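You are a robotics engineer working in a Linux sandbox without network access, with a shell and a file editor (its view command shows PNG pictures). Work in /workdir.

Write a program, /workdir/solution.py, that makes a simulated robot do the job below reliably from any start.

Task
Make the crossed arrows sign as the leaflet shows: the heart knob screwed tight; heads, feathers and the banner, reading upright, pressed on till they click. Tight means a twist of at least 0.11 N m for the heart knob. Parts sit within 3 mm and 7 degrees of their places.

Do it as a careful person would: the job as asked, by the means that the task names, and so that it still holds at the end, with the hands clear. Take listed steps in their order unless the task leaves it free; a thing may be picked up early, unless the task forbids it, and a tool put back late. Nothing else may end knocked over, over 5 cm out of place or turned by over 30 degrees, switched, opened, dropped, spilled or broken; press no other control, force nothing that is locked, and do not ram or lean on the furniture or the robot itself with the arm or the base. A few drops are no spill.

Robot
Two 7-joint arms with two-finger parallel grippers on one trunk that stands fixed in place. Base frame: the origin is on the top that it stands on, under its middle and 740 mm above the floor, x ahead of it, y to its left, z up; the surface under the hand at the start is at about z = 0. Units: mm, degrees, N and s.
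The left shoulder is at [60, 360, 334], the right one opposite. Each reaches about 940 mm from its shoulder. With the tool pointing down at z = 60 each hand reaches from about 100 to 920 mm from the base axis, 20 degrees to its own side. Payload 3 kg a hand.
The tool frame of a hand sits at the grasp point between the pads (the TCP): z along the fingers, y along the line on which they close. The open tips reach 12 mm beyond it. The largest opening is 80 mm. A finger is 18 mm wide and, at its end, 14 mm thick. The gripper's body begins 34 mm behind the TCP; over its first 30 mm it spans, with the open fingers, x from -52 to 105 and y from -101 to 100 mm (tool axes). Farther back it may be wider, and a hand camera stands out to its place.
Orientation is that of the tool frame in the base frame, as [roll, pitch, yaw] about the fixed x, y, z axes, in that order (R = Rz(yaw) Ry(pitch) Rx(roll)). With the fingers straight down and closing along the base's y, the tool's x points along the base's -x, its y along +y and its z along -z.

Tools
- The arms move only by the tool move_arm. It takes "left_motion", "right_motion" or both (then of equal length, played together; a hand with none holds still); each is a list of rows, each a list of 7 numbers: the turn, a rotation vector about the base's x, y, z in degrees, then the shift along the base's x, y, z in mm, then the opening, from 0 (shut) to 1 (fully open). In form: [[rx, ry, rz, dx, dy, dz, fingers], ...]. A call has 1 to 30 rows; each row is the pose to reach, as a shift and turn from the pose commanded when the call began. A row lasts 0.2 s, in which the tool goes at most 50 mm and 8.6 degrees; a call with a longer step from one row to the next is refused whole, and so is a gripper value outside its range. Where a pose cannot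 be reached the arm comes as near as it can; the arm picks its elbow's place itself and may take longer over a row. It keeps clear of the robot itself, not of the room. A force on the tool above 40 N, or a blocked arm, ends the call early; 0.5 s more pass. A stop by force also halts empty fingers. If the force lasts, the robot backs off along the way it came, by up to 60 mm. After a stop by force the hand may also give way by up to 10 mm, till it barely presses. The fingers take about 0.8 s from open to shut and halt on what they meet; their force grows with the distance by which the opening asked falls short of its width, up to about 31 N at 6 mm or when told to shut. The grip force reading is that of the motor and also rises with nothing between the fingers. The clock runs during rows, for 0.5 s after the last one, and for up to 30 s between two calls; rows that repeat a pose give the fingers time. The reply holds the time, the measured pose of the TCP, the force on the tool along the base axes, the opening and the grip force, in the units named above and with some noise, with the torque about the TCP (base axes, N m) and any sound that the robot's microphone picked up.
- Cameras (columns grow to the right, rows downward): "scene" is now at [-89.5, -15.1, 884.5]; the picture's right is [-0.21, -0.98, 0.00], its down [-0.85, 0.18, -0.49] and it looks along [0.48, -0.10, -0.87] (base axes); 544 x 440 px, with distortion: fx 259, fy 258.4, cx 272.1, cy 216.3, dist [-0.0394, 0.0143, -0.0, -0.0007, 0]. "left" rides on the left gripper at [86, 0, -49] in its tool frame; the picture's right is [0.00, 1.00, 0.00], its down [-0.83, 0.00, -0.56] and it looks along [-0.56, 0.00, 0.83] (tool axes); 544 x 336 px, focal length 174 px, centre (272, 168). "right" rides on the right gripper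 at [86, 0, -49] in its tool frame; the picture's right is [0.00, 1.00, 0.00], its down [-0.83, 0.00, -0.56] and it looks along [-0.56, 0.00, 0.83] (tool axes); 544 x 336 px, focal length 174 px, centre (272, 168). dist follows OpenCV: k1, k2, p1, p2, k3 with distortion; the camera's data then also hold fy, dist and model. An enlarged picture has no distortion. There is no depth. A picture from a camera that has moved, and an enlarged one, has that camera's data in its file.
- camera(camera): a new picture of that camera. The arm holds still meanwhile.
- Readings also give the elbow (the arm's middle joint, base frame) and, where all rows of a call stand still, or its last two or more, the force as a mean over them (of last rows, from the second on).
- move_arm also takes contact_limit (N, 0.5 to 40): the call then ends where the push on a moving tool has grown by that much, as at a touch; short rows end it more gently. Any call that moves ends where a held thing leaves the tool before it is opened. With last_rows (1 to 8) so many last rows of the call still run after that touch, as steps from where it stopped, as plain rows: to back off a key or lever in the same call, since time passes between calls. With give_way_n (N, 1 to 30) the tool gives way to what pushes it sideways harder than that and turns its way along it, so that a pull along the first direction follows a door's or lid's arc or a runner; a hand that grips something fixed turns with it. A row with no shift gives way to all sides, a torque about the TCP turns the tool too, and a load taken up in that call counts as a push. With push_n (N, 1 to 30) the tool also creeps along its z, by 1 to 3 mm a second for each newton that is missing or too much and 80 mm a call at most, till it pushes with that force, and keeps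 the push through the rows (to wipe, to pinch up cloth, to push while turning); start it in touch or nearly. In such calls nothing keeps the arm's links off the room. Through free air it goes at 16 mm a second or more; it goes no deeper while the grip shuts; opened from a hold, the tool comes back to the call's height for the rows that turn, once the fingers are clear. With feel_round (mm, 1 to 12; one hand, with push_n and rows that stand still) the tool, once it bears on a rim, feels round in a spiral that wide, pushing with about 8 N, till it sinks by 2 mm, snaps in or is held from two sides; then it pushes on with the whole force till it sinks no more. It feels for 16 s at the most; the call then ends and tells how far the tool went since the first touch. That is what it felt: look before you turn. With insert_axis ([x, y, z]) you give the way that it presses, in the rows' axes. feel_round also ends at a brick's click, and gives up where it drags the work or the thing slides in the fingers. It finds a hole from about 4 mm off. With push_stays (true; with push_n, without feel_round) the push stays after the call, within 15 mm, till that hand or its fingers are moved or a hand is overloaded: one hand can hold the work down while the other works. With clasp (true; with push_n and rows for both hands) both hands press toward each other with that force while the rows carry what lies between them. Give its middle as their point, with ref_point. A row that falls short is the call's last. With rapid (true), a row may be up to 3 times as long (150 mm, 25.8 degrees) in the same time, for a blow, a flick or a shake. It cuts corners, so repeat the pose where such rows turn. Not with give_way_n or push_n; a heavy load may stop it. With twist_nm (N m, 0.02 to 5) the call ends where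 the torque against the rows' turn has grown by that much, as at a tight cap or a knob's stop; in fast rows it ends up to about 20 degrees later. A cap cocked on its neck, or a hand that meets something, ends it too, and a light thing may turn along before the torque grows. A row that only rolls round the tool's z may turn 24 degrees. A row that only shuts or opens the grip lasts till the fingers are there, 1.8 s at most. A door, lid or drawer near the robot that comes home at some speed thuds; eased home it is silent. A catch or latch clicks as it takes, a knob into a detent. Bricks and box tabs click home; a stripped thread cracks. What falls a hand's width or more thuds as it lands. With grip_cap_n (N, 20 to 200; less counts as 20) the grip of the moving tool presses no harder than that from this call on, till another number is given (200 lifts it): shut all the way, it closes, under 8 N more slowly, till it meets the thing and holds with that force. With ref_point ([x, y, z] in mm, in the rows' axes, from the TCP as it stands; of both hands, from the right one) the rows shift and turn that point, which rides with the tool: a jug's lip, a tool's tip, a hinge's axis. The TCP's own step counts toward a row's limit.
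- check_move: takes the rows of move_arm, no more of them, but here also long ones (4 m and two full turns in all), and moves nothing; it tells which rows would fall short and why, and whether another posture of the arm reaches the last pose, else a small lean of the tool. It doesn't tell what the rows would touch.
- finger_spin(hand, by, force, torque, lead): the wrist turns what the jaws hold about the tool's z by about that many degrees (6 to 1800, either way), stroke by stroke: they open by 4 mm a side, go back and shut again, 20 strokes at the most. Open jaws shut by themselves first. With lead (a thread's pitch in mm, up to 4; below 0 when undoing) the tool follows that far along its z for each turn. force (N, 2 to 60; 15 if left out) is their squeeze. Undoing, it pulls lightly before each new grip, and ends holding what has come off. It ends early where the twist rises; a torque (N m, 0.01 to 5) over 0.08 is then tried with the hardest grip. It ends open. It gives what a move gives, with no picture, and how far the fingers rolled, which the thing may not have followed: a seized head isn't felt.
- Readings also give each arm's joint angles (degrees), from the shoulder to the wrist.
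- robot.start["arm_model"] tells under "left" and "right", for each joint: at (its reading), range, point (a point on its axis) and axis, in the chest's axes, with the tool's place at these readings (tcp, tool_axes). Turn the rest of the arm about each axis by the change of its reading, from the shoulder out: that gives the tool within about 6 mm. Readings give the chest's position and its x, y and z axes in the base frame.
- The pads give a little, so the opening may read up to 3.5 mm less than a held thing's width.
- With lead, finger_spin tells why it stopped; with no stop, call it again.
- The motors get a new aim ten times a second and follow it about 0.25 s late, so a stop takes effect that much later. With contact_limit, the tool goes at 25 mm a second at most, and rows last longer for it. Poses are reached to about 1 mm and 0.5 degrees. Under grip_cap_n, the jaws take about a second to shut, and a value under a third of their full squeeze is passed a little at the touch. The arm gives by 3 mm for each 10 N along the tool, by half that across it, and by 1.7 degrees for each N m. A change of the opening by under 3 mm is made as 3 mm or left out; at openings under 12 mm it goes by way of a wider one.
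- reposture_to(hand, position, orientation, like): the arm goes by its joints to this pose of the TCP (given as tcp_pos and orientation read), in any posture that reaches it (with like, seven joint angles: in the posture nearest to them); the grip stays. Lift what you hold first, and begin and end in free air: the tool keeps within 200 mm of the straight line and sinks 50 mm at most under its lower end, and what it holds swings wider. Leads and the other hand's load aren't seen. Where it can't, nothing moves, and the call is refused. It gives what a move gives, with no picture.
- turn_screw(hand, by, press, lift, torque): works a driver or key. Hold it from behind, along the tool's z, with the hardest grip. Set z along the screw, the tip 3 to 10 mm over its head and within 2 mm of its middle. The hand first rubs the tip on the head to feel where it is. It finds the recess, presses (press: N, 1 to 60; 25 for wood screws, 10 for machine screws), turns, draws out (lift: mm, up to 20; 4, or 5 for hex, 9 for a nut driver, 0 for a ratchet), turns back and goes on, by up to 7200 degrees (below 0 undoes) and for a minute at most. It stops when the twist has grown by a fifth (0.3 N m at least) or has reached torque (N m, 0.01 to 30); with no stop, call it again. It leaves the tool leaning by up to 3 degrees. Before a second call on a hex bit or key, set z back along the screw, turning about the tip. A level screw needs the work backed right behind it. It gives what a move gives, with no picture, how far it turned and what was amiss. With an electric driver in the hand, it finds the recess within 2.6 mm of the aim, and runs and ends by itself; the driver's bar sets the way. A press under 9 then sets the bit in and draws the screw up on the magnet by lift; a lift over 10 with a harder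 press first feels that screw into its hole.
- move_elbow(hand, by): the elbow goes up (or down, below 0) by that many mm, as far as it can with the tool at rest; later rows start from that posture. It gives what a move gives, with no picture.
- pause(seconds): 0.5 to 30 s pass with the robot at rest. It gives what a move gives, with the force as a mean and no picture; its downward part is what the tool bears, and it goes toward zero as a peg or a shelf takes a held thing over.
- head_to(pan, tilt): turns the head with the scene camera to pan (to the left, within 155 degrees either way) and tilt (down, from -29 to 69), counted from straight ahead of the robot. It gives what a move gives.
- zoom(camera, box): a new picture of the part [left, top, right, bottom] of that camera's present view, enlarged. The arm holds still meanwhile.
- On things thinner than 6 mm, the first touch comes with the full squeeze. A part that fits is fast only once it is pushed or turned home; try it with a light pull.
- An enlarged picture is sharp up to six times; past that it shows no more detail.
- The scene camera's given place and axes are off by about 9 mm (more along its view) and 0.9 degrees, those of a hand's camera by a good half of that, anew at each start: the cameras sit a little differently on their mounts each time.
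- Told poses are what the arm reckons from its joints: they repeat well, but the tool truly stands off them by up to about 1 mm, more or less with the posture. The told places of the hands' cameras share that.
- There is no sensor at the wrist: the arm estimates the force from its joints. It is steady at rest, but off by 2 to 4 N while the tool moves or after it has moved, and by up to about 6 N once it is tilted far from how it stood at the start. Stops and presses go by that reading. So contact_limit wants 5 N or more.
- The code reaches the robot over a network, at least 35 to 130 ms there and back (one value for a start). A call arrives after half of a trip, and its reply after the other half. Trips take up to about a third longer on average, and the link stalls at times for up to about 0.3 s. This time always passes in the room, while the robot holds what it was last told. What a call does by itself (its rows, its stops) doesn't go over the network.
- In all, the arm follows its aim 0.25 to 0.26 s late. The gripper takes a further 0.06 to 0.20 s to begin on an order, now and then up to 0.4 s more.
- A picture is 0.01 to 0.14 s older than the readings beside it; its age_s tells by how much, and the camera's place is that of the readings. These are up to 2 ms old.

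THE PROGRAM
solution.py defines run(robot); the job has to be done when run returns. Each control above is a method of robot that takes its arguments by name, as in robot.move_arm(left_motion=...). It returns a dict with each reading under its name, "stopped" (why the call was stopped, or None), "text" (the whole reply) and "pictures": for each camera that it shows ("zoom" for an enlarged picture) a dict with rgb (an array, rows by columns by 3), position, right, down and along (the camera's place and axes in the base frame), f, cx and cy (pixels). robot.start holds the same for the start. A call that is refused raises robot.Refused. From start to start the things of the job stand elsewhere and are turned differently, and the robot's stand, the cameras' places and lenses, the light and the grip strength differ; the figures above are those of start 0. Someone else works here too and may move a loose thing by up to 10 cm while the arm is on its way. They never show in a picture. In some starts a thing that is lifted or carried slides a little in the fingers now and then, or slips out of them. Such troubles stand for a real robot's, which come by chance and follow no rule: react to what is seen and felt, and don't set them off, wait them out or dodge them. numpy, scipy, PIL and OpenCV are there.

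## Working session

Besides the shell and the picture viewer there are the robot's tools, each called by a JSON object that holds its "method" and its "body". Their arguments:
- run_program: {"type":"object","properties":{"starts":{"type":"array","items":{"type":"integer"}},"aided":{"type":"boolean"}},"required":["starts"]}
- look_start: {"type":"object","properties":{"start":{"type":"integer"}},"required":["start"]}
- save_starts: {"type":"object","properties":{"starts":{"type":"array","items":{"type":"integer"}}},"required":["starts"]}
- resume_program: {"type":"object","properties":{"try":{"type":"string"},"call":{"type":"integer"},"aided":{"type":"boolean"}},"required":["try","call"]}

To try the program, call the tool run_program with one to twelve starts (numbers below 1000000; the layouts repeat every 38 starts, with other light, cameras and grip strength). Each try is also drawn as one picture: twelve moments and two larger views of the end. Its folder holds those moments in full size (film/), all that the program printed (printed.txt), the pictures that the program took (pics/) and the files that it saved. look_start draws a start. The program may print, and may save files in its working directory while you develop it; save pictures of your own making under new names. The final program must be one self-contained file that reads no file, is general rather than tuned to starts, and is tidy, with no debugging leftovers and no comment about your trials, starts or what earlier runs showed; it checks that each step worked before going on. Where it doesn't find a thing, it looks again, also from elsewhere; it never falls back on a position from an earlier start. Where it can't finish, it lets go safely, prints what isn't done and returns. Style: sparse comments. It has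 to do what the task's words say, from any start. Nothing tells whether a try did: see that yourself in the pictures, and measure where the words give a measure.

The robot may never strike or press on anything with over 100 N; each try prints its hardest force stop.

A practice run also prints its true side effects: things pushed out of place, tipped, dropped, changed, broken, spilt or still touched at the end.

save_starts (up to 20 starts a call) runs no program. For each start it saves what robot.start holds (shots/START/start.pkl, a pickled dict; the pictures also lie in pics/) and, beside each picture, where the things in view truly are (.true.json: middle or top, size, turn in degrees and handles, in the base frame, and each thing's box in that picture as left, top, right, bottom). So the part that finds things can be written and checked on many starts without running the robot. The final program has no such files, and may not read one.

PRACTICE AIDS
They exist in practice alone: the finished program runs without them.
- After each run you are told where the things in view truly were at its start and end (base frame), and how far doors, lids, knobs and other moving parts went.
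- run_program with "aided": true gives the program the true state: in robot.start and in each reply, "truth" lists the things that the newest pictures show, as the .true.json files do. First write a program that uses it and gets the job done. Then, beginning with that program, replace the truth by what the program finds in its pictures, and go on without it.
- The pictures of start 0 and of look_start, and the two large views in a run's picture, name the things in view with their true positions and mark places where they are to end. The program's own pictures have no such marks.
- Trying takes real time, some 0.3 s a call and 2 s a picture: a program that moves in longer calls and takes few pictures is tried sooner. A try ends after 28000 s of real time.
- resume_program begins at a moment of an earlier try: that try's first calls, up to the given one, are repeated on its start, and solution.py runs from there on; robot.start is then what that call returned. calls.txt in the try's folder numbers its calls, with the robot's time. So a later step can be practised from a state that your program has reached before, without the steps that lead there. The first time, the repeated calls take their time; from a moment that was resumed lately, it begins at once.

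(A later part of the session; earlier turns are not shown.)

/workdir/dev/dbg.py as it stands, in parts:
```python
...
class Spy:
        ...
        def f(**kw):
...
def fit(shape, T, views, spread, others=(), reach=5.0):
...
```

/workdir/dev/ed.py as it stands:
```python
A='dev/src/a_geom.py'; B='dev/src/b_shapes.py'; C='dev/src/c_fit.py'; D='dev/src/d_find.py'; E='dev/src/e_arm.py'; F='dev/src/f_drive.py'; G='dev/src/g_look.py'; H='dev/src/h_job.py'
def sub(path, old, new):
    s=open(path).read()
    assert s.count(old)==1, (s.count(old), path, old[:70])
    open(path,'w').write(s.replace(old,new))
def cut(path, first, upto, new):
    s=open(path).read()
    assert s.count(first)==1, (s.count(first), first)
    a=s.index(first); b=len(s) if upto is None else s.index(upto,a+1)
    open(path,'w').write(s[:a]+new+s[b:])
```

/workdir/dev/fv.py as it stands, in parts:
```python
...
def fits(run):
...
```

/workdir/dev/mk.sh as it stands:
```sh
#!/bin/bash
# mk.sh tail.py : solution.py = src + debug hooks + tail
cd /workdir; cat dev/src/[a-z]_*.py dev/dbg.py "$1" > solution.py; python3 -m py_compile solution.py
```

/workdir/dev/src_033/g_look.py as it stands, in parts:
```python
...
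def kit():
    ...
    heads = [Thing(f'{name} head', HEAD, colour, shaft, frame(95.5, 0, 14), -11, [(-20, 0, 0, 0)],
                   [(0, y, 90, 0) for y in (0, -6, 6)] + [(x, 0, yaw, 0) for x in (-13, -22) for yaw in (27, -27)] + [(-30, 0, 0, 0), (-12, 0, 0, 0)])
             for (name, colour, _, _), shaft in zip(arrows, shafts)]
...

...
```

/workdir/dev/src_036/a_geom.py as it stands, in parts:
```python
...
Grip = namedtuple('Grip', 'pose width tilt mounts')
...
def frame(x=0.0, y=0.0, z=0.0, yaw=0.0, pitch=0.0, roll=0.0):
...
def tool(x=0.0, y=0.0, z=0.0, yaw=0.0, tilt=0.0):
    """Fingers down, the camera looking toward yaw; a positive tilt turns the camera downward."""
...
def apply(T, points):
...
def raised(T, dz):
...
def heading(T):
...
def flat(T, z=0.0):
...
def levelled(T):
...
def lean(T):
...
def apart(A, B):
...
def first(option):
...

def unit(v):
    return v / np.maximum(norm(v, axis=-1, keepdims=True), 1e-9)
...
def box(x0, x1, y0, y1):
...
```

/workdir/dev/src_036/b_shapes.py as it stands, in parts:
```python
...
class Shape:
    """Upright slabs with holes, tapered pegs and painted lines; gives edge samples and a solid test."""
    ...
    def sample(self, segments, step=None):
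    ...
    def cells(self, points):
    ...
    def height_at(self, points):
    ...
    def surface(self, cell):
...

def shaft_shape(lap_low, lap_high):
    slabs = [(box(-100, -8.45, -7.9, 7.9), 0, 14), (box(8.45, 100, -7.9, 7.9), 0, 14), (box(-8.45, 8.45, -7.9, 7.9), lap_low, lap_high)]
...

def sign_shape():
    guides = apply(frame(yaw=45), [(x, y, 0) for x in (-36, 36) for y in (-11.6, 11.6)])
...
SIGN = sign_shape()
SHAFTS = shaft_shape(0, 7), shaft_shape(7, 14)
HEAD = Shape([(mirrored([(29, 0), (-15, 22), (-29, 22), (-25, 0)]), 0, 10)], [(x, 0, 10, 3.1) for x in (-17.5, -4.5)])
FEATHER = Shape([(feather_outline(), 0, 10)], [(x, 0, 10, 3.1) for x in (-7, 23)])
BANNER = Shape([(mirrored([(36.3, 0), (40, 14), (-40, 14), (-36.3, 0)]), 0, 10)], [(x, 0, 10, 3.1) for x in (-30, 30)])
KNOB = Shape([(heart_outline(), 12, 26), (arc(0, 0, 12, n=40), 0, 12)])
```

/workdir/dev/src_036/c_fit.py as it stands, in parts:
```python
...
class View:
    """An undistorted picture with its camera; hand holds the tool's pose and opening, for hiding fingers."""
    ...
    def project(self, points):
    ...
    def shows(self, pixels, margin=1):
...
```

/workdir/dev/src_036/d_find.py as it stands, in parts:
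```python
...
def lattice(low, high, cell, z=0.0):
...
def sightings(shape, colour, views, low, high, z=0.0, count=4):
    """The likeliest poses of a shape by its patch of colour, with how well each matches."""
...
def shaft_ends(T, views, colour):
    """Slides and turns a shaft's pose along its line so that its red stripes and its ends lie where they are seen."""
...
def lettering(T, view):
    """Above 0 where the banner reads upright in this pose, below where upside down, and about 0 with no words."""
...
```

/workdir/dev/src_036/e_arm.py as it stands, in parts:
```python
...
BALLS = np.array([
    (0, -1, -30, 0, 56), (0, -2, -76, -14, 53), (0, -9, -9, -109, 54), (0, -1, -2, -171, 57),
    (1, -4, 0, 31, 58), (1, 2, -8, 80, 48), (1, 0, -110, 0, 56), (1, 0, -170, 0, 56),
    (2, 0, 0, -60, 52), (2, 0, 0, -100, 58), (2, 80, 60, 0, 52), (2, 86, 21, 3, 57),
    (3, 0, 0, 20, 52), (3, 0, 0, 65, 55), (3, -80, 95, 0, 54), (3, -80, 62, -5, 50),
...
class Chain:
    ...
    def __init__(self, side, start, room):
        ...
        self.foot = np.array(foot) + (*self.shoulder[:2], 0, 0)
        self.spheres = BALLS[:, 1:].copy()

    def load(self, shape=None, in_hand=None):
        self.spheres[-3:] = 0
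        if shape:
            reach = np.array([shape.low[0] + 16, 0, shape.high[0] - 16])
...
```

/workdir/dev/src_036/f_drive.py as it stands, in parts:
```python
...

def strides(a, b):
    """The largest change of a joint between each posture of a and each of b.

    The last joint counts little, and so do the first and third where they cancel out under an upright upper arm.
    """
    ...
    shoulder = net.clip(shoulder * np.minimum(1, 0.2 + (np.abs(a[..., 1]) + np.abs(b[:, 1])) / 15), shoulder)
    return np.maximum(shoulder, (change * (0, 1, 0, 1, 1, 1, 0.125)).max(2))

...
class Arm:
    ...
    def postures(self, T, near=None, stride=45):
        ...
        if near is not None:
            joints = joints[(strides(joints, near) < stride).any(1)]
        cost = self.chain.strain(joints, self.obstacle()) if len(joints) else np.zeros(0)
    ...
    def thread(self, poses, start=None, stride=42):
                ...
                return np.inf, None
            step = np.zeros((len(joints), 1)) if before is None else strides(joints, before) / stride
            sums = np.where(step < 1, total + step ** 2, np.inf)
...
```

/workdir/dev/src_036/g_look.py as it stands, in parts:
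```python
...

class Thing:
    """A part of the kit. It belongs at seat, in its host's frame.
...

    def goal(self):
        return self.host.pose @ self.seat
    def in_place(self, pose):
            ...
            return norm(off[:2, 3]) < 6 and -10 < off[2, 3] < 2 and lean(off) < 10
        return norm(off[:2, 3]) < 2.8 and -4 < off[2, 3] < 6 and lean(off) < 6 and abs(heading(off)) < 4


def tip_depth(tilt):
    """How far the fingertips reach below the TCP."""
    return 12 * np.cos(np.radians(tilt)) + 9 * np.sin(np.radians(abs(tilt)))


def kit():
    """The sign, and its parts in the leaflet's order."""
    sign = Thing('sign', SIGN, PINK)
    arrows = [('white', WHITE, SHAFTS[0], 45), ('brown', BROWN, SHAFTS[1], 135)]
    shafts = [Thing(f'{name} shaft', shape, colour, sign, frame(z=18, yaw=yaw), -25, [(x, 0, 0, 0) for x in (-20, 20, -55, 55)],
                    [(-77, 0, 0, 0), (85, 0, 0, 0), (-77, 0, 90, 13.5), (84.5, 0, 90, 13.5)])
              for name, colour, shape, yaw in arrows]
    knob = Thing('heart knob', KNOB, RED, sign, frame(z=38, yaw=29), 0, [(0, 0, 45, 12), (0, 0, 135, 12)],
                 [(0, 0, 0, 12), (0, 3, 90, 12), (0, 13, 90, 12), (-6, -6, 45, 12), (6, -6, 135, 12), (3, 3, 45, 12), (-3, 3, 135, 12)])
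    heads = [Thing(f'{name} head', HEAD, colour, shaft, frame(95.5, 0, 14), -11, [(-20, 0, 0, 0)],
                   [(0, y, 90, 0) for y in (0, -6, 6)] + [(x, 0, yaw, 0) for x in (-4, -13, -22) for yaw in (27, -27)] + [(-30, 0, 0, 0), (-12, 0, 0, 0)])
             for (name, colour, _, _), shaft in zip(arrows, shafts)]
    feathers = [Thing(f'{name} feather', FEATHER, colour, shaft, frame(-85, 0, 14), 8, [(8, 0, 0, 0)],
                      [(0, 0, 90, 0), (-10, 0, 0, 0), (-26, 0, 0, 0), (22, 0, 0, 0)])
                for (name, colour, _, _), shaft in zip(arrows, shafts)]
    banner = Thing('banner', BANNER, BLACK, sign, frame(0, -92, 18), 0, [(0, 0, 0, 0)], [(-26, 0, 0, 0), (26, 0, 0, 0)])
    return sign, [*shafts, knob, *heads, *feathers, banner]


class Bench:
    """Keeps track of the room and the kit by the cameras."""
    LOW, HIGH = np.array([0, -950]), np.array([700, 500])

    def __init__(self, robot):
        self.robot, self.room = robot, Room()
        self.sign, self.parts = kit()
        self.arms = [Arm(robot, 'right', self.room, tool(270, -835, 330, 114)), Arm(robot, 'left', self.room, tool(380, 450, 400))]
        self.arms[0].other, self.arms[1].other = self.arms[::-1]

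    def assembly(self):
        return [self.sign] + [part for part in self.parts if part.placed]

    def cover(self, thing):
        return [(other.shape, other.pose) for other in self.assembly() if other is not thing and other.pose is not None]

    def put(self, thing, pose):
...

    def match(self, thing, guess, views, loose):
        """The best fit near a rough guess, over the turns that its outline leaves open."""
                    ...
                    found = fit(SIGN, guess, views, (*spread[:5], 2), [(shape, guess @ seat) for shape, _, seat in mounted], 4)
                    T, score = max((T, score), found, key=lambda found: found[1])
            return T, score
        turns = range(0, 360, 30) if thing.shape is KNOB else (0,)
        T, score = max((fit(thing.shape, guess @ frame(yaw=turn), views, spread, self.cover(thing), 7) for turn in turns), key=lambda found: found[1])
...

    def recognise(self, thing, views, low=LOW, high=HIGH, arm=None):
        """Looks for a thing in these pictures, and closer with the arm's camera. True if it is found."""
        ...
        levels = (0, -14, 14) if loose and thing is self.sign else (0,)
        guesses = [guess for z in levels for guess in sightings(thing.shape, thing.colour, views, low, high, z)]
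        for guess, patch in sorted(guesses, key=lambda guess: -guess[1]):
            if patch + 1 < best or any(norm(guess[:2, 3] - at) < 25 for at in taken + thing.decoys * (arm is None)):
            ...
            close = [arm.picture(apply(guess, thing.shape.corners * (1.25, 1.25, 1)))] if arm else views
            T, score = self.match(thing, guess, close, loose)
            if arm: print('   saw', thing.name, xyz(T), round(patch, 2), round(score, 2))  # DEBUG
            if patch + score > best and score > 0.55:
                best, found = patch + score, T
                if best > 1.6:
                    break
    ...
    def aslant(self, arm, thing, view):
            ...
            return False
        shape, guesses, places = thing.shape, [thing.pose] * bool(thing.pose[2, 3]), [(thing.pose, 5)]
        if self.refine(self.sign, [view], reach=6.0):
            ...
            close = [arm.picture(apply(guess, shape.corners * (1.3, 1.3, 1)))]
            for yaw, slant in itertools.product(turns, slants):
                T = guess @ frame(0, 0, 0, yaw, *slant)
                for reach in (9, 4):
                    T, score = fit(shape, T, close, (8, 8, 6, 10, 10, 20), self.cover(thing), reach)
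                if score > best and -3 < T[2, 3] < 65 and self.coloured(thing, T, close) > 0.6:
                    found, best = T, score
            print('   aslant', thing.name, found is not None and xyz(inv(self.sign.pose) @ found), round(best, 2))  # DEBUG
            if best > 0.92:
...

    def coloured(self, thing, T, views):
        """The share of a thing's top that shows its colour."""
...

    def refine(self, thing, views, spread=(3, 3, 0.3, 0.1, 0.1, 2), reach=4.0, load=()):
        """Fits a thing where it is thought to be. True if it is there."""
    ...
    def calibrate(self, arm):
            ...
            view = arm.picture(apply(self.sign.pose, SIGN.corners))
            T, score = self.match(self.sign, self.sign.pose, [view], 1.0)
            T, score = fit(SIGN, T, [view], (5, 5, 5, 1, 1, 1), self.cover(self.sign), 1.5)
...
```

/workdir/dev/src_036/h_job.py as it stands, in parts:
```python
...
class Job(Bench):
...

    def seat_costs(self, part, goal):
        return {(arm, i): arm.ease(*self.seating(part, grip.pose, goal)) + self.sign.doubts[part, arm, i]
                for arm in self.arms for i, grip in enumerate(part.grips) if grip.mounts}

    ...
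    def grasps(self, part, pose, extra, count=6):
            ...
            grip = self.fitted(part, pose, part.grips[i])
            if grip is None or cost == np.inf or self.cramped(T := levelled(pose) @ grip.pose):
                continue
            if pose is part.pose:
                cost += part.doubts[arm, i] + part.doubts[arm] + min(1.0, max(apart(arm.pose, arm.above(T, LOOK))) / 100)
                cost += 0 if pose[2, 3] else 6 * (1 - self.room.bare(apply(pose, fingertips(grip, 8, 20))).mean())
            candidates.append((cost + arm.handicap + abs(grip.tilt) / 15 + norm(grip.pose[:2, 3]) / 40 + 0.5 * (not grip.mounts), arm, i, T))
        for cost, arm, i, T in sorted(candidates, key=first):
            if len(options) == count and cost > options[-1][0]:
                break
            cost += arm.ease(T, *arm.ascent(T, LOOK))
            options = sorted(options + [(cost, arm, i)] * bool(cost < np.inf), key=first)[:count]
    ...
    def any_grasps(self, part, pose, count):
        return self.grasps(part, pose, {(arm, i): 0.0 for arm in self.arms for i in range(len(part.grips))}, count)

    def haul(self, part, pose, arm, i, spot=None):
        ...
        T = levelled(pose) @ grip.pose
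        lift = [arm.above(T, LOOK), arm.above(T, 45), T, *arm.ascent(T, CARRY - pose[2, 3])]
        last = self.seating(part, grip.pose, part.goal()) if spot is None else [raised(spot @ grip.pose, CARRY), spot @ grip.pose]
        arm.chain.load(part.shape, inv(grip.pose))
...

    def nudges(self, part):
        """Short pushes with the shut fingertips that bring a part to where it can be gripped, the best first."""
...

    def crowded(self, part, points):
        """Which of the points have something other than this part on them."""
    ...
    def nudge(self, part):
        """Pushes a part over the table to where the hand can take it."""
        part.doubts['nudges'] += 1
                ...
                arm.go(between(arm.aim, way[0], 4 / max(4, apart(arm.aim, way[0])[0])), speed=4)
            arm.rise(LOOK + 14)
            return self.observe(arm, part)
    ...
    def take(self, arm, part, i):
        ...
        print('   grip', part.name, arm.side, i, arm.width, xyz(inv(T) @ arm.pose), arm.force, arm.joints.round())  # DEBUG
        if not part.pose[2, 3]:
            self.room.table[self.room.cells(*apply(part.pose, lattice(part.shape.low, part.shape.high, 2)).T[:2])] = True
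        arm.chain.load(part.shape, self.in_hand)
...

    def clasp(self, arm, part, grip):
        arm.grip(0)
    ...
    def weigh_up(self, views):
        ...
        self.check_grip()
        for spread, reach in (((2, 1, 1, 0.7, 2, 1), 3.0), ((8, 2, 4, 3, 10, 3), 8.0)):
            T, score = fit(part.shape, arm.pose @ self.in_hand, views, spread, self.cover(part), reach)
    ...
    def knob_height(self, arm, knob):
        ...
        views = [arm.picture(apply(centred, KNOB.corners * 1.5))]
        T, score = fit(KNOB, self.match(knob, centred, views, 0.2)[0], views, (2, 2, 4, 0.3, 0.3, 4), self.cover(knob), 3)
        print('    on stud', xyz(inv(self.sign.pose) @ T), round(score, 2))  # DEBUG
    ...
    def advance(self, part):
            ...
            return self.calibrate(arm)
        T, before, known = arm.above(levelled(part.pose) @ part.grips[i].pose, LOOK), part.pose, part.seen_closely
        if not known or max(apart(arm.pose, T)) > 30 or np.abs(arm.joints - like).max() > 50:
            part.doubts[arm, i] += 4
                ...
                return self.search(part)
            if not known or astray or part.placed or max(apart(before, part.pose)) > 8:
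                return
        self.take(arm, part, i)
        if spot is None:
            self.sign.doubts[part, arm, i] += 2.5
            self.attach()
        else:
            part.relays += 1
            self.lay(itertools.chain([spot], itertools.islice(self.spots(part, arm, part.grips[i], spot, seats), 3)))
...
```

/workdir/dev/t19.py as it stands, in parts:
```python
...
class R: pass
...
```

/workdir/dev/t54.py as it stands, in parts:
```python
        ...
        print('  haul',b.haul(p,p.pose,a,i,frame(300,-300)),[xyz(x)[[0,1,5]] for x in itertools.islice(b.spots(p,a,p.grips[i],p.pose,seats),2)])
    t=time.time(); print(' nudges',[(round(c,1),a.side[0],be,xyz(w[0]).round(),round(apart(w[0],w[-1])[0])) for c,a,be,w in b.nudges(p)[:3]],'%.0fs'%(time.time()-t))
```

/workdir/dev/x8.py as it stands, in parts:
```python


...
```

```bash
cd /workdir; python3 - <<'E'
exec(open('dev/ed.py').read())
# shapes
cut(B,"def shaft_shape(","def sign_shape",'''def shaft_shape(lap_low, lap_high, side=0):
    """A shaft upright, or fallen over with its pegs toward this side."""
    blocks = [(-100, -8.45, 0, 14), (8.45, 100, 0, 14), (-8.45, 8.45, lap_low, lap_high)]
    pegs, half, top = (-92, -62, 78, 91), 7 if side else 7.9, 15.8 if side else 14
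    stripes = [((x, -half, top), (x, half, top)) for x in (-43.9, -40.25, -36.9, -33.25)]
    if side:
        slabs = [(box(x0, x1, side * (z0 - 7), side * (z1 - 7)), 0, top) for x0, x1, z0, z1 in blocks]
        return Shape(slabs + [(box(x - 2.3, x + 2.3, side * 7, side * 15.5), 6.6, 9.2) for x in pegs], lines=stripes)
    slabs = [(box(x0, x1, -half, half), z0, z1) for x0, x1, z0, z1 in blocks]
    return Shape(slabs, [(0, 0, lap_high, 3.55)], [(x, 0, 14, 23.2, 2.5, 1, 2.5) for x in pegs], stripes)


''')
sub(B,"SHAFTS = shaft_shape(0, 7), shaft_shape(7, 14)\n","SHAFTS = shaft_shape(0, 7), shaft_shape(7, 14)\nFALLEN = {shape: {side: shaft_shape(*lap, side) for side in (1, -1)} for shape, lap in zip(SHAFTS, ((0, 7), (7, 14)))}\n")
# things
cut(G,"class Thing:","    def goal(self):",'''def tip_depth(tilt):
    """How far the fingertips reach below the TCP."""
    return 12 * np.cos(np.radians(tilt)) + 9 * np.sin(np.radians(abs(tilt)))


def grips_on(shape, mounting, spare):
    """Grips from (x, y, turn, height of what the fingertips stay above). Spare and tilted ones only lay a part elsewhere."""
    grips, pad = [], lattice((-9, -50), (9, 50), 0.2)
    for (x, y, yaw, floor), half_turn, tilt in itertools.product([*mounting, *spare], (0, 180), TILTS):
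        level = frame(x, y, 0, yaw + half_turn)
        across = pad[shape.height_at(apply(level, pad)) > floor + 1][:, 1]
        height = floor + 2 + tip_depth(0 if shape is KNOB else tilt)
        pose = level @ tool(0, (across.min() + across.max()) / 2, height, 0, tilt)
        grips.append(Grip(pose, np.ptp(across) + 0.6, tilt, (x, y, yaw, floor) in mounting and not tilt))
    return grips


class Thing:
    """A part of the kit. It belongs at seat, in its host's frame; at spot, fingertips can press it home.

    forms holds the grips for each shape in which it may lie. A fallen shaft is righted by a pinch on two of its pegs.
    """

    def __init__(self, name, shape, colour, host=None, seat=None, spot=0, grips=(), spare=()):
        self.name, self.shape, self.colour, self.host, self.seat, self.spot = name, shape, colour, host, seat, spot
        self.pose, self.placed, self.done = None, False, False
        self.doubts, self.decoys, self.relays, self.seen_closely = Counter(), [], 0, False
        self.upright, self.forms = shape, {shape: grips_on(shape, grips, spare)}
        for side, fallen in FALLEN.get(shape, {}).items():
            pinches = [Grip(tool(x, 17.2 * side, 13.8, -90 * side), width, 0, True) for x, width in ((-77, 35), (84.5, 18))]
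            self.forms[fallen] = pinches + grips_on(fallen, (), [(x, 0, 0, 0) for x in (-22, 22, -45, 60)])

    @property
    def grips(self):
        return self.forms[self.shape]

    @property
    def fallen(self):
        return self.shape is not self.upright

''')
cut(G,'''def tip_depth(tilt):
    """How far the fingertips reach below the TCP."""
    return 12 * np.cos(np.radians(tilt)) + 9 * np.sin(np.radians(abs(tilt)))


def kit''',"():\n    \"\"\"The sign, and","def kit")
sub(G,"return norm(off[:2, 3]) < 2.8 and -4 < off[2, 3] < 6 and lean(off) < 6 and abs(heading(off)) < 4","return norm(off[:2, 3]) < 2.8 and -4 < off[2, 3] < 6 and lean(off) < 6 and abs(heading(off)) < 4 and not self.fallen")
sub(G,"for x in (-4, -13, -22) for yaw","for x in (-13, -22) for yaw")
sub(G,"def match(self, thing, guess, views, loose):","def match(self, thing, shape, guess, views, loose):")
cut(G,"        turns = range(0, 360, 30) if thing.shape is KNOB else (0,)","    def recognise",'''        turns = range(0, 360, 30) if shape is KNOB else (0,)
        T, score = max((fit(thing.upright, guess @ frame(yaw=turn), views, spread, self.cover(thing), 7) for turn in turns), key=second)
        if shape is BANNER:
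            view = max(views, key=lambda view: view.shows(view.project(apply(T, BANNER.corners))).sum())
            T = T @ frame(yaw=180 * (lettering(T, view) < 0))
        if thing.upright in SHAFTS:
            T, score = fit(shape, shaft_ends(T, views, thing.colour), views, spread, self.cover(thing), 4)
        return T, score - 0.1 * (shape is not thing.upright)

''')
sub(G,"T, score = max((T, score), found, key=lambda found: found[1])","T, score = max((T, score), found, key=second)")
sub(A,"def unit(v):","def second(option):\n    return option[1]\n\n\ndef unit(v):")
sub(G,"sightings(thing.shape, thing.colour, views, low, high, z)]","sightings(thing.upright, thing.colour, views, low, high, z)]")
sub(G,"for guess, patch in sorted(guesses, key=lambda guess: -guess[1]):","for guess, patch in sorted(guesses, key=second, reverse=True):")
sub(G,"            T, score = self.match(thing, guess, close, loose)\n            if arm: print('   saw', thing.name, xyz(T), round(patch, 2), round(score, 2))  # DEBUG","            T, score, shape = max(((*self.match(thing, shape, guess, close, loose), shape) for shape in thing.forms), key=second)\n            if arm: print('   saw', thing.name, xyz(T), round(patch, 2), round(score, 2), list(thing.forms).index(shape) or '')  # DEBUG")
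sub(G,"best, found = patch + score, T\n","best, found, thing.shape = patch + score, T, shape\n")
sub(G,"shape, guesses, places = thing.shape, [thing.pose]","shape, guesses, places = thing.upright, [thing.pose]")
sub(G,'''            for yaw, slant in itertools.product(turns, slants):''','''            for form, yaw, slant in itertools.product(thing.forms, turns, slants):''')
sub(G,'''                    T, score = fit(shape, T, close, (8, 8, 6, 10, 10, 20), self.cover(thing), reach)
                if score > best and -3 < T[2, 3] < 65 and self.coloured(thing, T, close) > 0.6:
                    found, best = T, score
''','''                    T, score = fit(form, T, close, (8, 8, 6, 10, 10, 20), self.cover(thing), reach)
                colours, seen = sample(close, apply(T, form.surface(3)))
                if score > best and -3 < T[2, 3] < 65 and colours[seen, thing.colour].sum() > 0.6 * seen.sum():
                    found, best, thing.shape = T, score, form
''')
cut(G,"    def coloured(","    def refine(","")
sub(G,"self.match(self.sign, self.sign.pose, [view], 1.0)","self.match(self.sign, SIGN, self.sign.pose, [view], 1.0)")
sub(H,"self.match(knob, centred, views, 0.2)","self.match(knob, KNOB, centred, views, 0.2)")
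# job
sub(H,'''    def seat_costs(self, part, goal):
        return {(arm, i): arm.ease(*self.seating(part, grip.pose, goal)) + self.sign.doubts[part, arm, i]
''','''    def rolling(self, pose, grip):
        """The hand's poses as it rolls a fallen shaft over its far edge by the pegs, till it is past its balance."""
        side = np.sign(grip.pose[1, 3])
        return [pose @ frame(0, -7 * side, angle / 40, roll=side * angle) @ frame(0, 7 * side) @ grip.pose for angle in range(0, 57, 8)]

    def seat_costs(self, part, goal):
        return {(arm, i): 0.0 if part.fallen else arm.ease(*self.seating(part, grip.pose, goal)) + self.sign.doubts[part, arm, i]
''')
sub(H,'''            if grip is None or cost == np.inf or self.cramped(T := levelled(pose) @ grip.pose):
                continue
''','''            if grip is None or cost == np.inf:
                continue
            T = levelled(pose) @ grip.pose
            way = self.rolling(pose, grip) if part.fallen and grip.mounts else [T]
            if any(map(self.cramped, way)):
                continue
''')
sub(H,'''            candidates.append((cost + arm.handicap + abs(grip.tilt) / 15 + norm(grip.pose[:2, 3]) / 40 + 0.5 * (not grip.mounts), arm, i, T))
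        for cost, arm, i, T in sorted(candidates, key=first):''','''            cost += arm.handicap + abs(grip.tilt) / 15 + norm(grip.pose[:2, 3]) / 40 + 0.5 * (not grip.mounts)
            candidates.append((cost, arm, i, way))
        for cost, arm, i, way in sorted(candidates, key=first):''')
sub(H,"cost += arm.ease(T, *arm.ascent(T, LOOK))","cost += arm.ease(*way[::-1], *arm.ascent(way[0], LOOK))")
sub(H,"        return self.grasps(part, pose, {(arm, i): 0.0 for arm in self.arms for i in range(len(part.grips))}, count)","        lifting = [i for i, grip in enumerate(part.grips) if not (part.fallen and grip.mounts)]\n        return self.grasps(part, pose, dict.fromkeys(itertools.product(self.arms, lifting), 0.0), count)")
sub(H,'''        lift = [arm.above(T, LOOK), arm.above(T, 45), T, *arm.ascent(T, CARRY - pose[2, 3])]
''','''        if part.fallen and spot is None:
            run = arm.thread([*arm.ascent(T, LOOK)[::-1], *self.rolling(pose, grip)], None, 30)[1]
            return run and run[0], bool(run)
        lift = [arm.above(T, LOOK), arm.above(T, 45), T, *arm.ascent(T, CARRY - pose[2, 3])]
''')
cut(H,"        if not part.pose[2, 3]:\n            self.room.table","    def clasp(",'''
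    def lift(self):
        arm, part, grip = self.held
        if not part.pose[2, 3]:
            self.room.table[self.room.cells(*apply(part.pose, lattice(part.shape.low, part.shape.high, 2)).T[:2])] = True
        arm.chain.load(part.shape, self.in_hand)
        arm.go(*arm.ascent(levelled(part.pose) @ grip.pose, CARRY - part.pose[2, 3]), speed=12)
        part.doubts.clear()

    def roll_upright(self):
        arm, part, grip = self.held
        stopped = arm.glide(*self.rolling(part.pose, grip)[1:], speed=3, contact_limit=15)  
        print('   rolled', stopped, xyz(arm.pose), arm.force, arm.width)  # DEBUG
        self.let_go()
        part.shape = part.upright

'''.replace("=15)  \n","=15)\n"))
sub(H,'''        self.take(arm, part, i)
        if spot is None:
''','''        self.take(arm, part, i)
        if part.fallen and spot is None:
            return self.roll_upright()
        self.lift()
        if spot is None:
''')
sub(H,"        T, before, known = arm.above(levelled(part.pose) @ part.grips[i].pose, LOOK), part.pose, part.seen_closely\n","        T = arm.above(levelled(part.pose) @ part.grips[i].pose, LOOK)\n        before, shape, known = part.pose, part.shape, part.seen_closely\n")
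sub(H,"if not known or astray or part.placed or max","if not known or astray or part.placed or part.shape is not shape or max")
# held roll
sub(H,"        for spread, reach in (((2, 1, 1, 0.7, 2, 1), 3.0), ((8, 2, 4, 3, 10, 3), 8.0)):","        roll = 0.7 if part is self.knob else 0.1\n        for spread, reach in (((2, 1, 1, roll, 2, 1), 3.0), ((8, 2, 4, 4 * roll, 10, 3), 8.0)):")
# long loads
sub(F,"def strides(a, b):","def strides(a, b, laden=False):")
sub(F,"    The last joint counts little, and so do the first and third where they cancel out under an upright upper arm.","    The last joint counts little unless it swings a long load; so do the first and third where they cancel out.")
sub(F,"(0, 1, 0, 1, 1, 1, 0.125)","(0, 1, 0, 1, 1, 1, 0.7 if laden else 0.125)")
sub(F,"strides(joints, near) <","strides(joints, near, self.chain.laden) <")
sub(F,"strides(joints, before) /","strides(joints, before, self.chain.laden) /")
sub(E,"        self.spheres = BALLS[:, 1:].copy()\n","        self.spheres, self.laden = BALLS[:, 1:].copy(), False\n")
sub(E,"        self.spheres[-3:] = 0\n","        self.spheres[-3:], self.laden = 0, bool(shape) and shape.radius > 60\n")
# drags
cut(H,"    def nudges(self, part):","    def crowded(",'''    def nudges(self, part, drag):
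        """Short moves of the shut fingertips, behind a part or on top of it, to where it can be gripped; the best first."""
        tips = np.array(list(itertools.product((-9, 9), (-14, 0, 14), (12, 6, 0, -6))))
        options = []
        for length, bearing in itertools.product((30, 60, 100), range(0, 360, 30)):
            if options and not bearing:
                break
            along = frame(*part.pose[:2, 3], 0, bearing)
            shifts = [along @ frame(length * share) @ inv(along) for share in (0.33, 0.67, 1)]
            swept = np.vstack([apply(shift @ part.pose, footprint(part.shape, 6)) for shift in shifts])
            if self.crowded(part, swept).mean() > 0.02:
                continue
            body, ways = apply(inv(along) @ part.pose, part.shape.surface(2)), []
            for arm, yaw, tilt in itertools.product(self.arms, range(0, 360, 45), (0, -27, 20, 48)):
                hand = tool(0, 0, (part.shape.height - 2.5 if drag else 2.5) + tip_depth(tilt), yaw, tilt)
                low = apply(hand, tips)
                low = low[low[:, 2] < part.shape.height + (-2 if drag else 3)]
                if drag:
                    start = along @ frame(*(body[np.abs(body[:, 1]) < 3, 0].max() - 10, 0) - low[:, :2].mean(0))
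                else:
                    start = along @ frame(body[np.abs(body[:, 1]) < np.abs(low[:, 1]).max() + 3, 0].min() - low[:, 0].max() - 4)
                way = [start @ hand, *[shift @ start @ hand for shift in shifts]]
                if not self.crowded(part, apply(start, low)).any() and not any(map(self.cramped, way)):
                    cost = arm.ease(*arm.ascent(way[0], LOOK)[::-1], *way) + arm.handicap + abs(tilt) / 15
                    ways.append((cost + part.doubts[arm, bearing, drag] + length / 30, arm, bearing, drag, way))
            cost, *way = min(ways, key=first, default=(np.inf,))
            if cost < min([option[0] for option in options], default=np.inf):
                options += [(cost + after, *way) for after, _, _ in self.any_grasps(part, shifts[-1] @ part.pose, 1)]
        return sorted(options, key=first)

''')
cut(H,'''        """Pushes a part over the table to where''',"            arm.rise(LOOK + 14)",'''        """Slides a part over the table to where the hand can take it."""
        part.doubts['nudges'] += 1
        options = self.nudges(part, False) or part.shape.height < 12 and self.nudges(part, True) or []
        for _, arm, bearing, drag, way in options[:1]:
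            if not arm.calibrated:
                return self.calibrate(arm)
            part.doubts[arm, bearing, drag] += 3
            before = part.pose
            self.approach(arm, *way)
            if not self.observe(arm, part):
                return self.search(part)
            if max(apart(before, part.pose)) > 3:
                return None
            arm.grip(0)
            arm.go(*arm.ascent(way[0], LOOK)[1::-1])
            if arm.lower(way[0], 1.5) < 2 + 2 * drag:
                part.seen_closely = False
                arm.glide(*way[1:], speed=4, contact_limit=8 + 8 * drag)
                part.pose = frame(*(arm.pose - way[0])[:2, 3]) @ part.pose
                print('   slid', drag, part.name, xyz(part.pose), arm.force)  # DEBUG
                arm.go(raised(arm.pose, 6) if drag else between(arm.aim, way[0], 4 / max(4, apart(arm.aim, way[0])[0])), speed=4)
''')
E
cat dev/vis.py dev/t5.py dev/t48.py; sed -i 's/for c,a,be,w in b.nudges(p)\[:3\]/for c,a,be,d,w in (b.nudges(p,False) or b.nudges(p,True))[:3]/' dev/t54.py; cd dev; python3 t54.py 13,4; grep -n "_SHAPES" dbg.py | cut -c1-80
```

```text
import sys,pickle,glob,json,os
os.chdir("/workdir")
sys.path.insert(0,'/workdir/dev')
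exec(''.join(open(f).read() for f in sorted(glob.glob('/workdir/dev/src/[a-z]_*.py'))))
np.set_printoptions(precision=2,suppress=True,linewidth=170)
WHITE_SHAFT,BROWN_SHAFT=SHAFTS
SH={'round sign':SIGN,'white arrow shaft':WHITE_SHAFT,'brown arrow shaft':BROWN_SHAFT,'white arrow head':HEAD,'brown arrow head':HEAD,'white arrow feather':FEATHER,'brown arrow feather':FEATHER,'heart knob':KNOB,'word banner':BANNER}
def toolpose(r,h):
    o=r[h+'_orientation']; return frame(*r[h+'_tcp_pos'],o[2],o[1],o[0])
def draw(view,things,up=2,gamma=.7):
    im=cv2.resize((255*(view.rgb.clip(0,255)/255)**gamma).astype(np.uint8),None,fx=up,fy=up,interpolation=cv2.INTER_CUBIC)
    for sh,T in things:
        P=apply(T,sh.edges(apply(inv(T),view.eye))[0]); u=view.project(P); ok=view.shows(u)&~view.hidden(P,things)
        for x,y in (u[ok]+.5)*up-.5: cv2.circle(im,(int(x*16),int(y*16)),14,(0,255,255),-1,cv2.LINE_AA,4)
    return im
def save(fn,ims,cols=2):
    H=max(i.shape[0] for i in ims);W=max(i.shape[1] for i in ims)
    ims=[cv2.copyMakeBorder(i if i.ndim==3 else np.dstack([i]*3),0,H-i.shape[0],0,W-i.shape[1],cv2.BORDER_CONSTANT) for i in ims]
    while len(ims)%cols: ims.append(np.zeros_like(ims[0]))
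    cv2.imwrite(fn,np.vstack([np.hstack(ims[r:r+cols]) for r in range(0,len(ims),cols)])[:,:,::-1])
def rectify(view,T,z,x0,x1,y0,y1,s,gamma=.7,step=5):
    x,y=np.meshgrid(x0+(np.arange(int((x1-x0)*s))+.5)/s,y1-(np.arange(int((y1-y0)*s))+.5)/s)
    u=view.project(apply(T,np.stack([x,y,0*x+z],-1))).astype(np.float32)
    im=(255*(cv2.remap(view.rgb,u,None,cv2.INTER_CUBIC).clip(0,255)/255)**gamma).astype(np.uint8); o=im.copy()
    for a in np.arange(-200,201,step):
        X=int((a-x0)*s); Y=int((y1-a)*s); c=(0,255,255) if a%(2*step)==0 else (0,120,255)
        cv2.line(o,(X,0),(X,im.shape[0]),c,1); cv2.line(o,(0,Y),(im.shape[1],Y),c,1)
    im=cv2.addWeighted(im,.75,o,.25,0)
    for a in np.arange(-200,201,2*step):
        cv2.putText(im,str(a),(int((a-x0)*s)+1,10),0,.4,(255,255,0),1); cv2.putText(im,str(a),(0,int((y1-a)*s)-1),0,.4,(255,255,0),1)
    return im
def xyz(T): return np.r_[T[:3,3],Rotation.from_matrix(T[:3,:3]).as_euler('xyz',degrees=True)]
def load(run):
    L=pickle.load(open(f'/workdir/runs/{run}/log.pkl','rb'))
    for n,kw,r in L:
        if isinstance(r,dict):
            for p in (r.get('pictures') or {}).values(): p['rgb']=cv2.imdecode(p['rgb'],1)
    return L
from vis import *
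import time
names=['round sign','white arrow shaft','brown arrow shaft','heart knob','white arrow head','brown arrow head','white arrow feather','brown arrow feather','word banner']
def layout(s):
    T={}
    for c in ['scene','left','right']:
        for t in json.load(open(f'/workdir/shots/{s}/pics/000_{c}.true.json'))['things']: T[t['name']]=t
    return T
def trueroom(T):
    r=Room(); r.wall=740. if max(t['centre'][0] for t in T.values())>700 or 'light switch rocker' not in T else 690.; r.foot[:]=2000
    for n,t in T.items():
        if 'leaflet' in n and 'size' in t:
            m=np.abs(r.YS-t['centre'][1])<t['size'][0]/2+5; r.foot[m]=t['centre'][0]-t['size'][1]/2
    return r
if __name__=='__main__':
  for s in range(38):
    st=pickle.load(open(f'/workdir/shots/{s}/start.pkl','rb')); T=layout(s); room=trueroom(T)
    C={h:Chain(h,st,room) for h in('left','right')}; far=np.array([[0,0,5000,1.]])
    def best(h,P):
        q=C[h].solve(P)
        return C[h].strain(q,far).min() if len(q) else np.inf
    S=frame(*T['round sign']['centre'][:2],0,T['round sign']['yaw']); W=S@frame(z=18,yaw=45); B=S@frame(z=18,yaw=135)
    goal=dict(zip(names[1:],[W,B,S@frame(z=32),W@frame(96.5,0,14),B@frame(96.5,0,14),W@frame(-87,0,14),B@frame(-87,0,14),S@frame(0,-94,18)]))
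    out=[]
    for n,G in goal.items():
        if n not in T: out.append('   ?    '); continue
        P=frame(*T[n]['centre'][:2],0,T[n]['yaw'])
        def grips(tilt):
            if 'shaft' in n: return [tool(x,0,14,a,tilt) for x in(-20,20) for a in(0,180)]
            if 'knob' in n: return [tool(0,0,26,a,tilt) for a in(45,135,225,315)]
            return [tool(-19 if 'head' in n else 8 if 'feather' in n else 0,0,14,a,tilt) for a in(0,180)]
        opts=[(max(best(h,P@g),best(h,raised(P@g,50)))+max(best(h,G@g),best(h,raised(G@g,40))),h) for h in C for g in grips(0)]
        c,h=min(opts); place=min(best(hh,G@g) for hh in C for g in grips(0))
        txt='%s%4.1f'%(h[0],c)
        if c>7:
            c2=min((best(hh,raised(P@g,3))+abs(t)/20,hh,t) for hh in C for t in(-45,-30,-15,0,15,30,45) for g in grips(t))
            txt+='[pl%.1f %s%d:%.1f]'%(place,c2[1][0],c2[2],c2[0])
        out.append(txt)
    print(s,' '.join(out))
from rp import *
run,call,idx=sys.argv[1],int(sys.argv[2]),int(sys.argv[3])
job,g,L,fr=upto(run,call)
np.set_printoptions(precision=1,suppress=True,linewidth=200)
xyz=g['xyz']; room=job.room; p=job.parts[idx]
print(xyz(job.sign.pose),xyz(p.pose),p.seen_closely,'wall',room.wall)
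print(room.foot[::12].astype(int))
seats=job.seat_costs(p,p.goal()); print({(a.side,i):round(c,1) for (a,i),c in seats.items()})
print([(round(c,1),a.side,i,p.grips[i].tilt) for c,a,i in job.any_grasps(p,p.pose,8)])
im=np.dstack([room.table*120]*3).astype(np.uint8)
for j,f in enumerate(room.foot): im[min(int((f+40)/4),im.shape[0]-1),j]=(0,0,255)
i,j=room.cells(*p.pose[:2,3]); cv2.circle(im,(int(j),int(i)),3,(0,255,0),1)
cv2.imwrite("v.png",cv2.resize(im[::-1,::-1],None,fx=2,fy=2,interpolation=0))
pickle.dump((room.table,room.foot,room.wall,job.sign.pose,[q.pose for q in job.parts],[a.parked for a in job.arms]),open(f'/tmp/st_{run}.pkl','wb'))
import itertools
for c,a,i in job.any_grasps(p,p.pose,3):
    print(i,xyz(p.pose@p.grips[i].pose),job.haul(p,p.pose,a,i,g['frame'](300,-600)),[xyz(x)[[0,1,5]] for x in itertools.islice(job.spots(p,a,p.grips[i],p.pose,seats),2)],[xyz(x)[[0,1,5]] for x in itertools.islice(job.spots(p,a,p.grips[i],p.pose),2)])
13 brown head [179. 286. -70.]
 direct []
 any [] 2s
 nudges [(np.float64(5.4), 'r', 300, array([184., 277.,  22., 180.,  27., -60.]), 30), (np.float64(6.0), 'r', 330, array([180., 286.,  22., 180.,  27., -30.]), 30), (np.float64(6.4), 'r', 0, array([179., 288.,  22., 180.,  27., -45.]), 30)] 29s
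34:FITS = []; _SHAPES = [SIGN, *SHAFTS, HEAD, FEATHER, BANNER, KNOB]
41:    FITS.append((len(LOG) - 1, _SHAPES.index(shape), T, [(v.call, v.pose, v.h
```

```bash
cd /workdir; sed -i 's/_SHAPES = \[SIGN, \*SHAFTS, HEAD, FEATHER, BANNER, KNOB\]/_SHAPES = [SIGN, *SHAFTS, HEAD, FEATHER, BANNER, KNOB, *[s for f in FALLEN.values() for s in f.values()]]/' dev/dbg.py
cat > dev/t66.py <<'E'
from t19 import *
r=R(); r.start=pickle.load(open('/workdir/shots/0/start.pkl','rb')); b=Job(r)
SHP=[SIGN,*SHAFTS,HEAD,FEATHER,BANNER,KNOB,*[s for f in FALLEN.values() for s in f.values()]]
def views(L,vs):
    out=[]
    for call,pose,hand,table in vs:
        v=View(next(iter(L[call][2]['pictures'].values())),table,np.eye(4),hand); v.pose=pose; v.eye=pose[:3,3]; out.append(v)
    return out
if __name__=='__main__':
  for run in sys.argv[1:]:
    L=load(run); out=[]
    for call,si,T,vs,spread,others,reach,T2,score in pickle.load(open(f'runs/{run}/fits.pkl','rb')):
        if si in(1,2) and reach==7 and len(out)<9:
            V=views(L,vs); p=b.parts[si-1]
            res=[b.match(p,s,T,V,spread[3]) for s in p.forms]; sc=[x[1] for x in res]; k=int(np.argmax(sc))
            out.append('%d%s%s:%d/%d/%d%s'%(call,'wb'[si-1],'~'*bool(spread[3]),*[100*x for x in sc],'' if k==0 else '*%s'%xyz(res[k][0])[[0,1,5]].round()))
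    print(run[-11:],' '.join(out),flush=True)
E
cd dev; time python3 t66.py 035_start87 033_start80 $(cd ../runs; ls -d 036*)
```

```text
035_start87 13w~:75/41/42 13b~:28/14/14 15b~:92/53/54 32w:89/31/36 35w:93/38/33 48w:86/43/37 51w:95/28/18 124b:98/39/38 145b:55/75/37*[ 276. -623.   26.]
033_start80 12w~:85/54/54 12b~:95/31/31 31w:87/21/11 51w:38/20/56*[427. 200. -77.] 52w:38/22/63*[427. 200. -77.] 53w:18/16/16 59w:31/43/55*[427. 200. -77.] 60w:37/21/19 68w:37/37/50*[427. 200. -77.]
36_start155 12w~:91/33/32 14b~:72/51/46 41w:90/39/39 93b:58/57/51 96b:72/48/44 97b:32/25/25 100b:58/60/62*[  89. -646. -111.] 103b:67/44/43 107b:92/38/38
36_start163 12w~:82/51/51 12b~:40/25/22 12b~:28/20/22 14b~:96/62/58 31w:92/34/26 34w:99/59/50 64w:99/40/35 112b:98/37/32
36_start186 12w~:95/49/42 12b~:94/61/57 33w:92/24/20 91b:93/35/37 94b:94/45/29 123b:94/25/29
036_start40 12w~:91/53/46 12b~:91/45/40 33w:83/32/26 111b:91/20/19
036_start42 12w~:92/55/52 12b~:93/30/31 31w:84/31/33 70b:84/30/28
036_start50 12w~:87/35/37 12b~:89/38/39 29w:94/39/50 68b:95/18/33
036_start51 12w~:88/46/39 12b~:96/44/43 28w:91/31/31 67b:89/14/15 70b:84/26/28
036_start57 12w~:95/38/35 12b~:47/43/43 12b~:63/50/48 12b~:63/50/48 12b~:32/24/24 14b~:83/56/54 52w:93/33/25 107b:96/29/36
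036_start58 13w~:33/40/39*[ 527. -349.   88.] 13w~:47/62/55*[534. 235.  94.] 13w~:30/25/21 13w~:33/23/20 13b~:38/26/23 15w~:88/43/44 16b~:97/70/69 37w:93/47/41 104w:97/30/35
036_start69 12w~:92/32/32 12b~:91/42/42 28w:80/36/26 70b:96/18/17 161b:79/33/32
036_start73 13w~:89/38/33 13b~:22/4/9 15b~:94/41/37 34w:97/23/27 98b:97/31/30
036_start75 12w~:83/50/37 12b~:97/41/38 43w:89/41/39 46w:89/45/41 77w:87/45/33 119b:98/25/23 122b:94/37/39
real	1m27.157s
user	2m15.850s
sys	0m1.484s
```

```bash
cd /workdir/dev; cat > t67.py <<'E'
from t66 import *
ims=[]
for run,c in (('033_start80',51),('033_start80',52),('035_start87',145),('036_start155',100)):
    L=load(run)
    for call,si,T,vs,spread,others,reach,T2,score in pickle.load(open(f'runs/{run}/fits.pkl','rb')):
        if si in(1,2) and reach==7 and call==c:
            V=views(L,vs); p=b.parts[si-1]
            T,sc,s=max(((*b.match(p,s,T,V,spread[3]),s) for s in p.forms),key=second); im=draw(V[0],[(s,T)],up=2)
            u=V[0].project(apply(T,s.corners))*2; lo=np.maximum(u.min(0)-20,0).astype(int); hi=(u.max(0)+20).astype(int); im=im[lo[1]:hi[1],lo[0]:hi[0]]
            ims.append(im if im.shape[0]>im.shape[1] else np.rot90(im).copy()); print(im.shape,sc); break
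save('dev/v.png',ims,4)
E
python3 t67.py
```

```text
(622, 144, 3) 0.5603024651528039
(672, 164, 3) 0.6358405581600673
(622, 151, 3) 0.7556241955671362
(220, 844, 3) 0.622017252581586
```

View /workdir/dev/v.png

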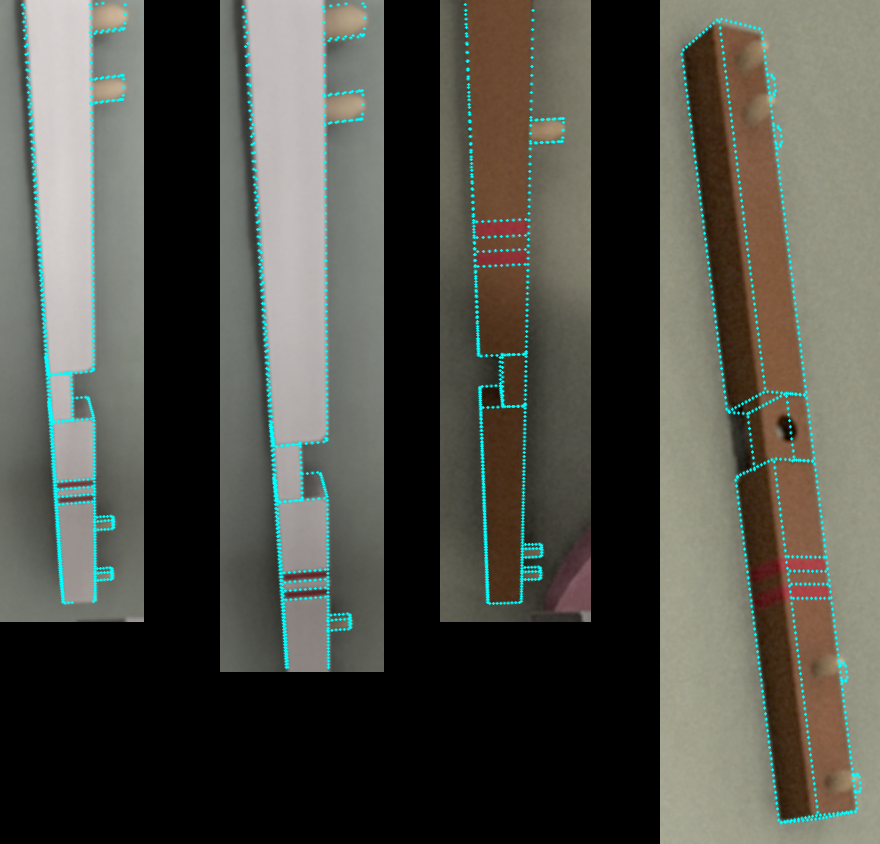

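```bash
cd /workdir; python3 - <<'E'
exec(open('dev/ed.py').read())
sub(G,"        return T, score - 0.1 * (shape is not thing.upright)\n","        return T, score\n")
sub(G,"            T, score, shape = max(((*self.match(thing, shape, guess, close, loose), shape) for shape in thing.forms), key=second)\n",
"""            fits = [(*self.match(thing, shape, guess, close, loose), shape) for shape in thing.forms]
            T, score, shape = max(fits, key=lambda option: option[1] + 0.18 * (option[2] is thing.upright))
""")
E
(cat dev/x8.py; cat <<'E'
_lift = Job.lift; _rng = np.random.default_rng(); _dropped = set()
def lift(self):
    arm, part, grip = self.held
    _lift(self)
    if part.shape in SHAFTS and part.name not in _dropped:
        _dropped.add(part.name); P = flat(part.pose, 66)
        for s in _rng.permutation([1, -1]):
            way = [P @ frame(roll=s * a) @ grip.pose for a in range(10, 71, 10)]
            if arm.thread(way, arm.joints, 25)[1]:
                arm.go(*way); arm.grip(70); arm.go(*way[::-1], P @ grip.pose); arm.grip(0); print('DROP', part.name); break
        self.check_grip()
Job.lift = lift
def work(self):
    self.attempt(self.survey, [self.sign, *self.parts])
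    for p in self.parts[:2]: self.complete(p)
Job.work = work
E
) > dev/x12.py; dev/mk.sh dev/x12.py
```

```text
(no output)
```

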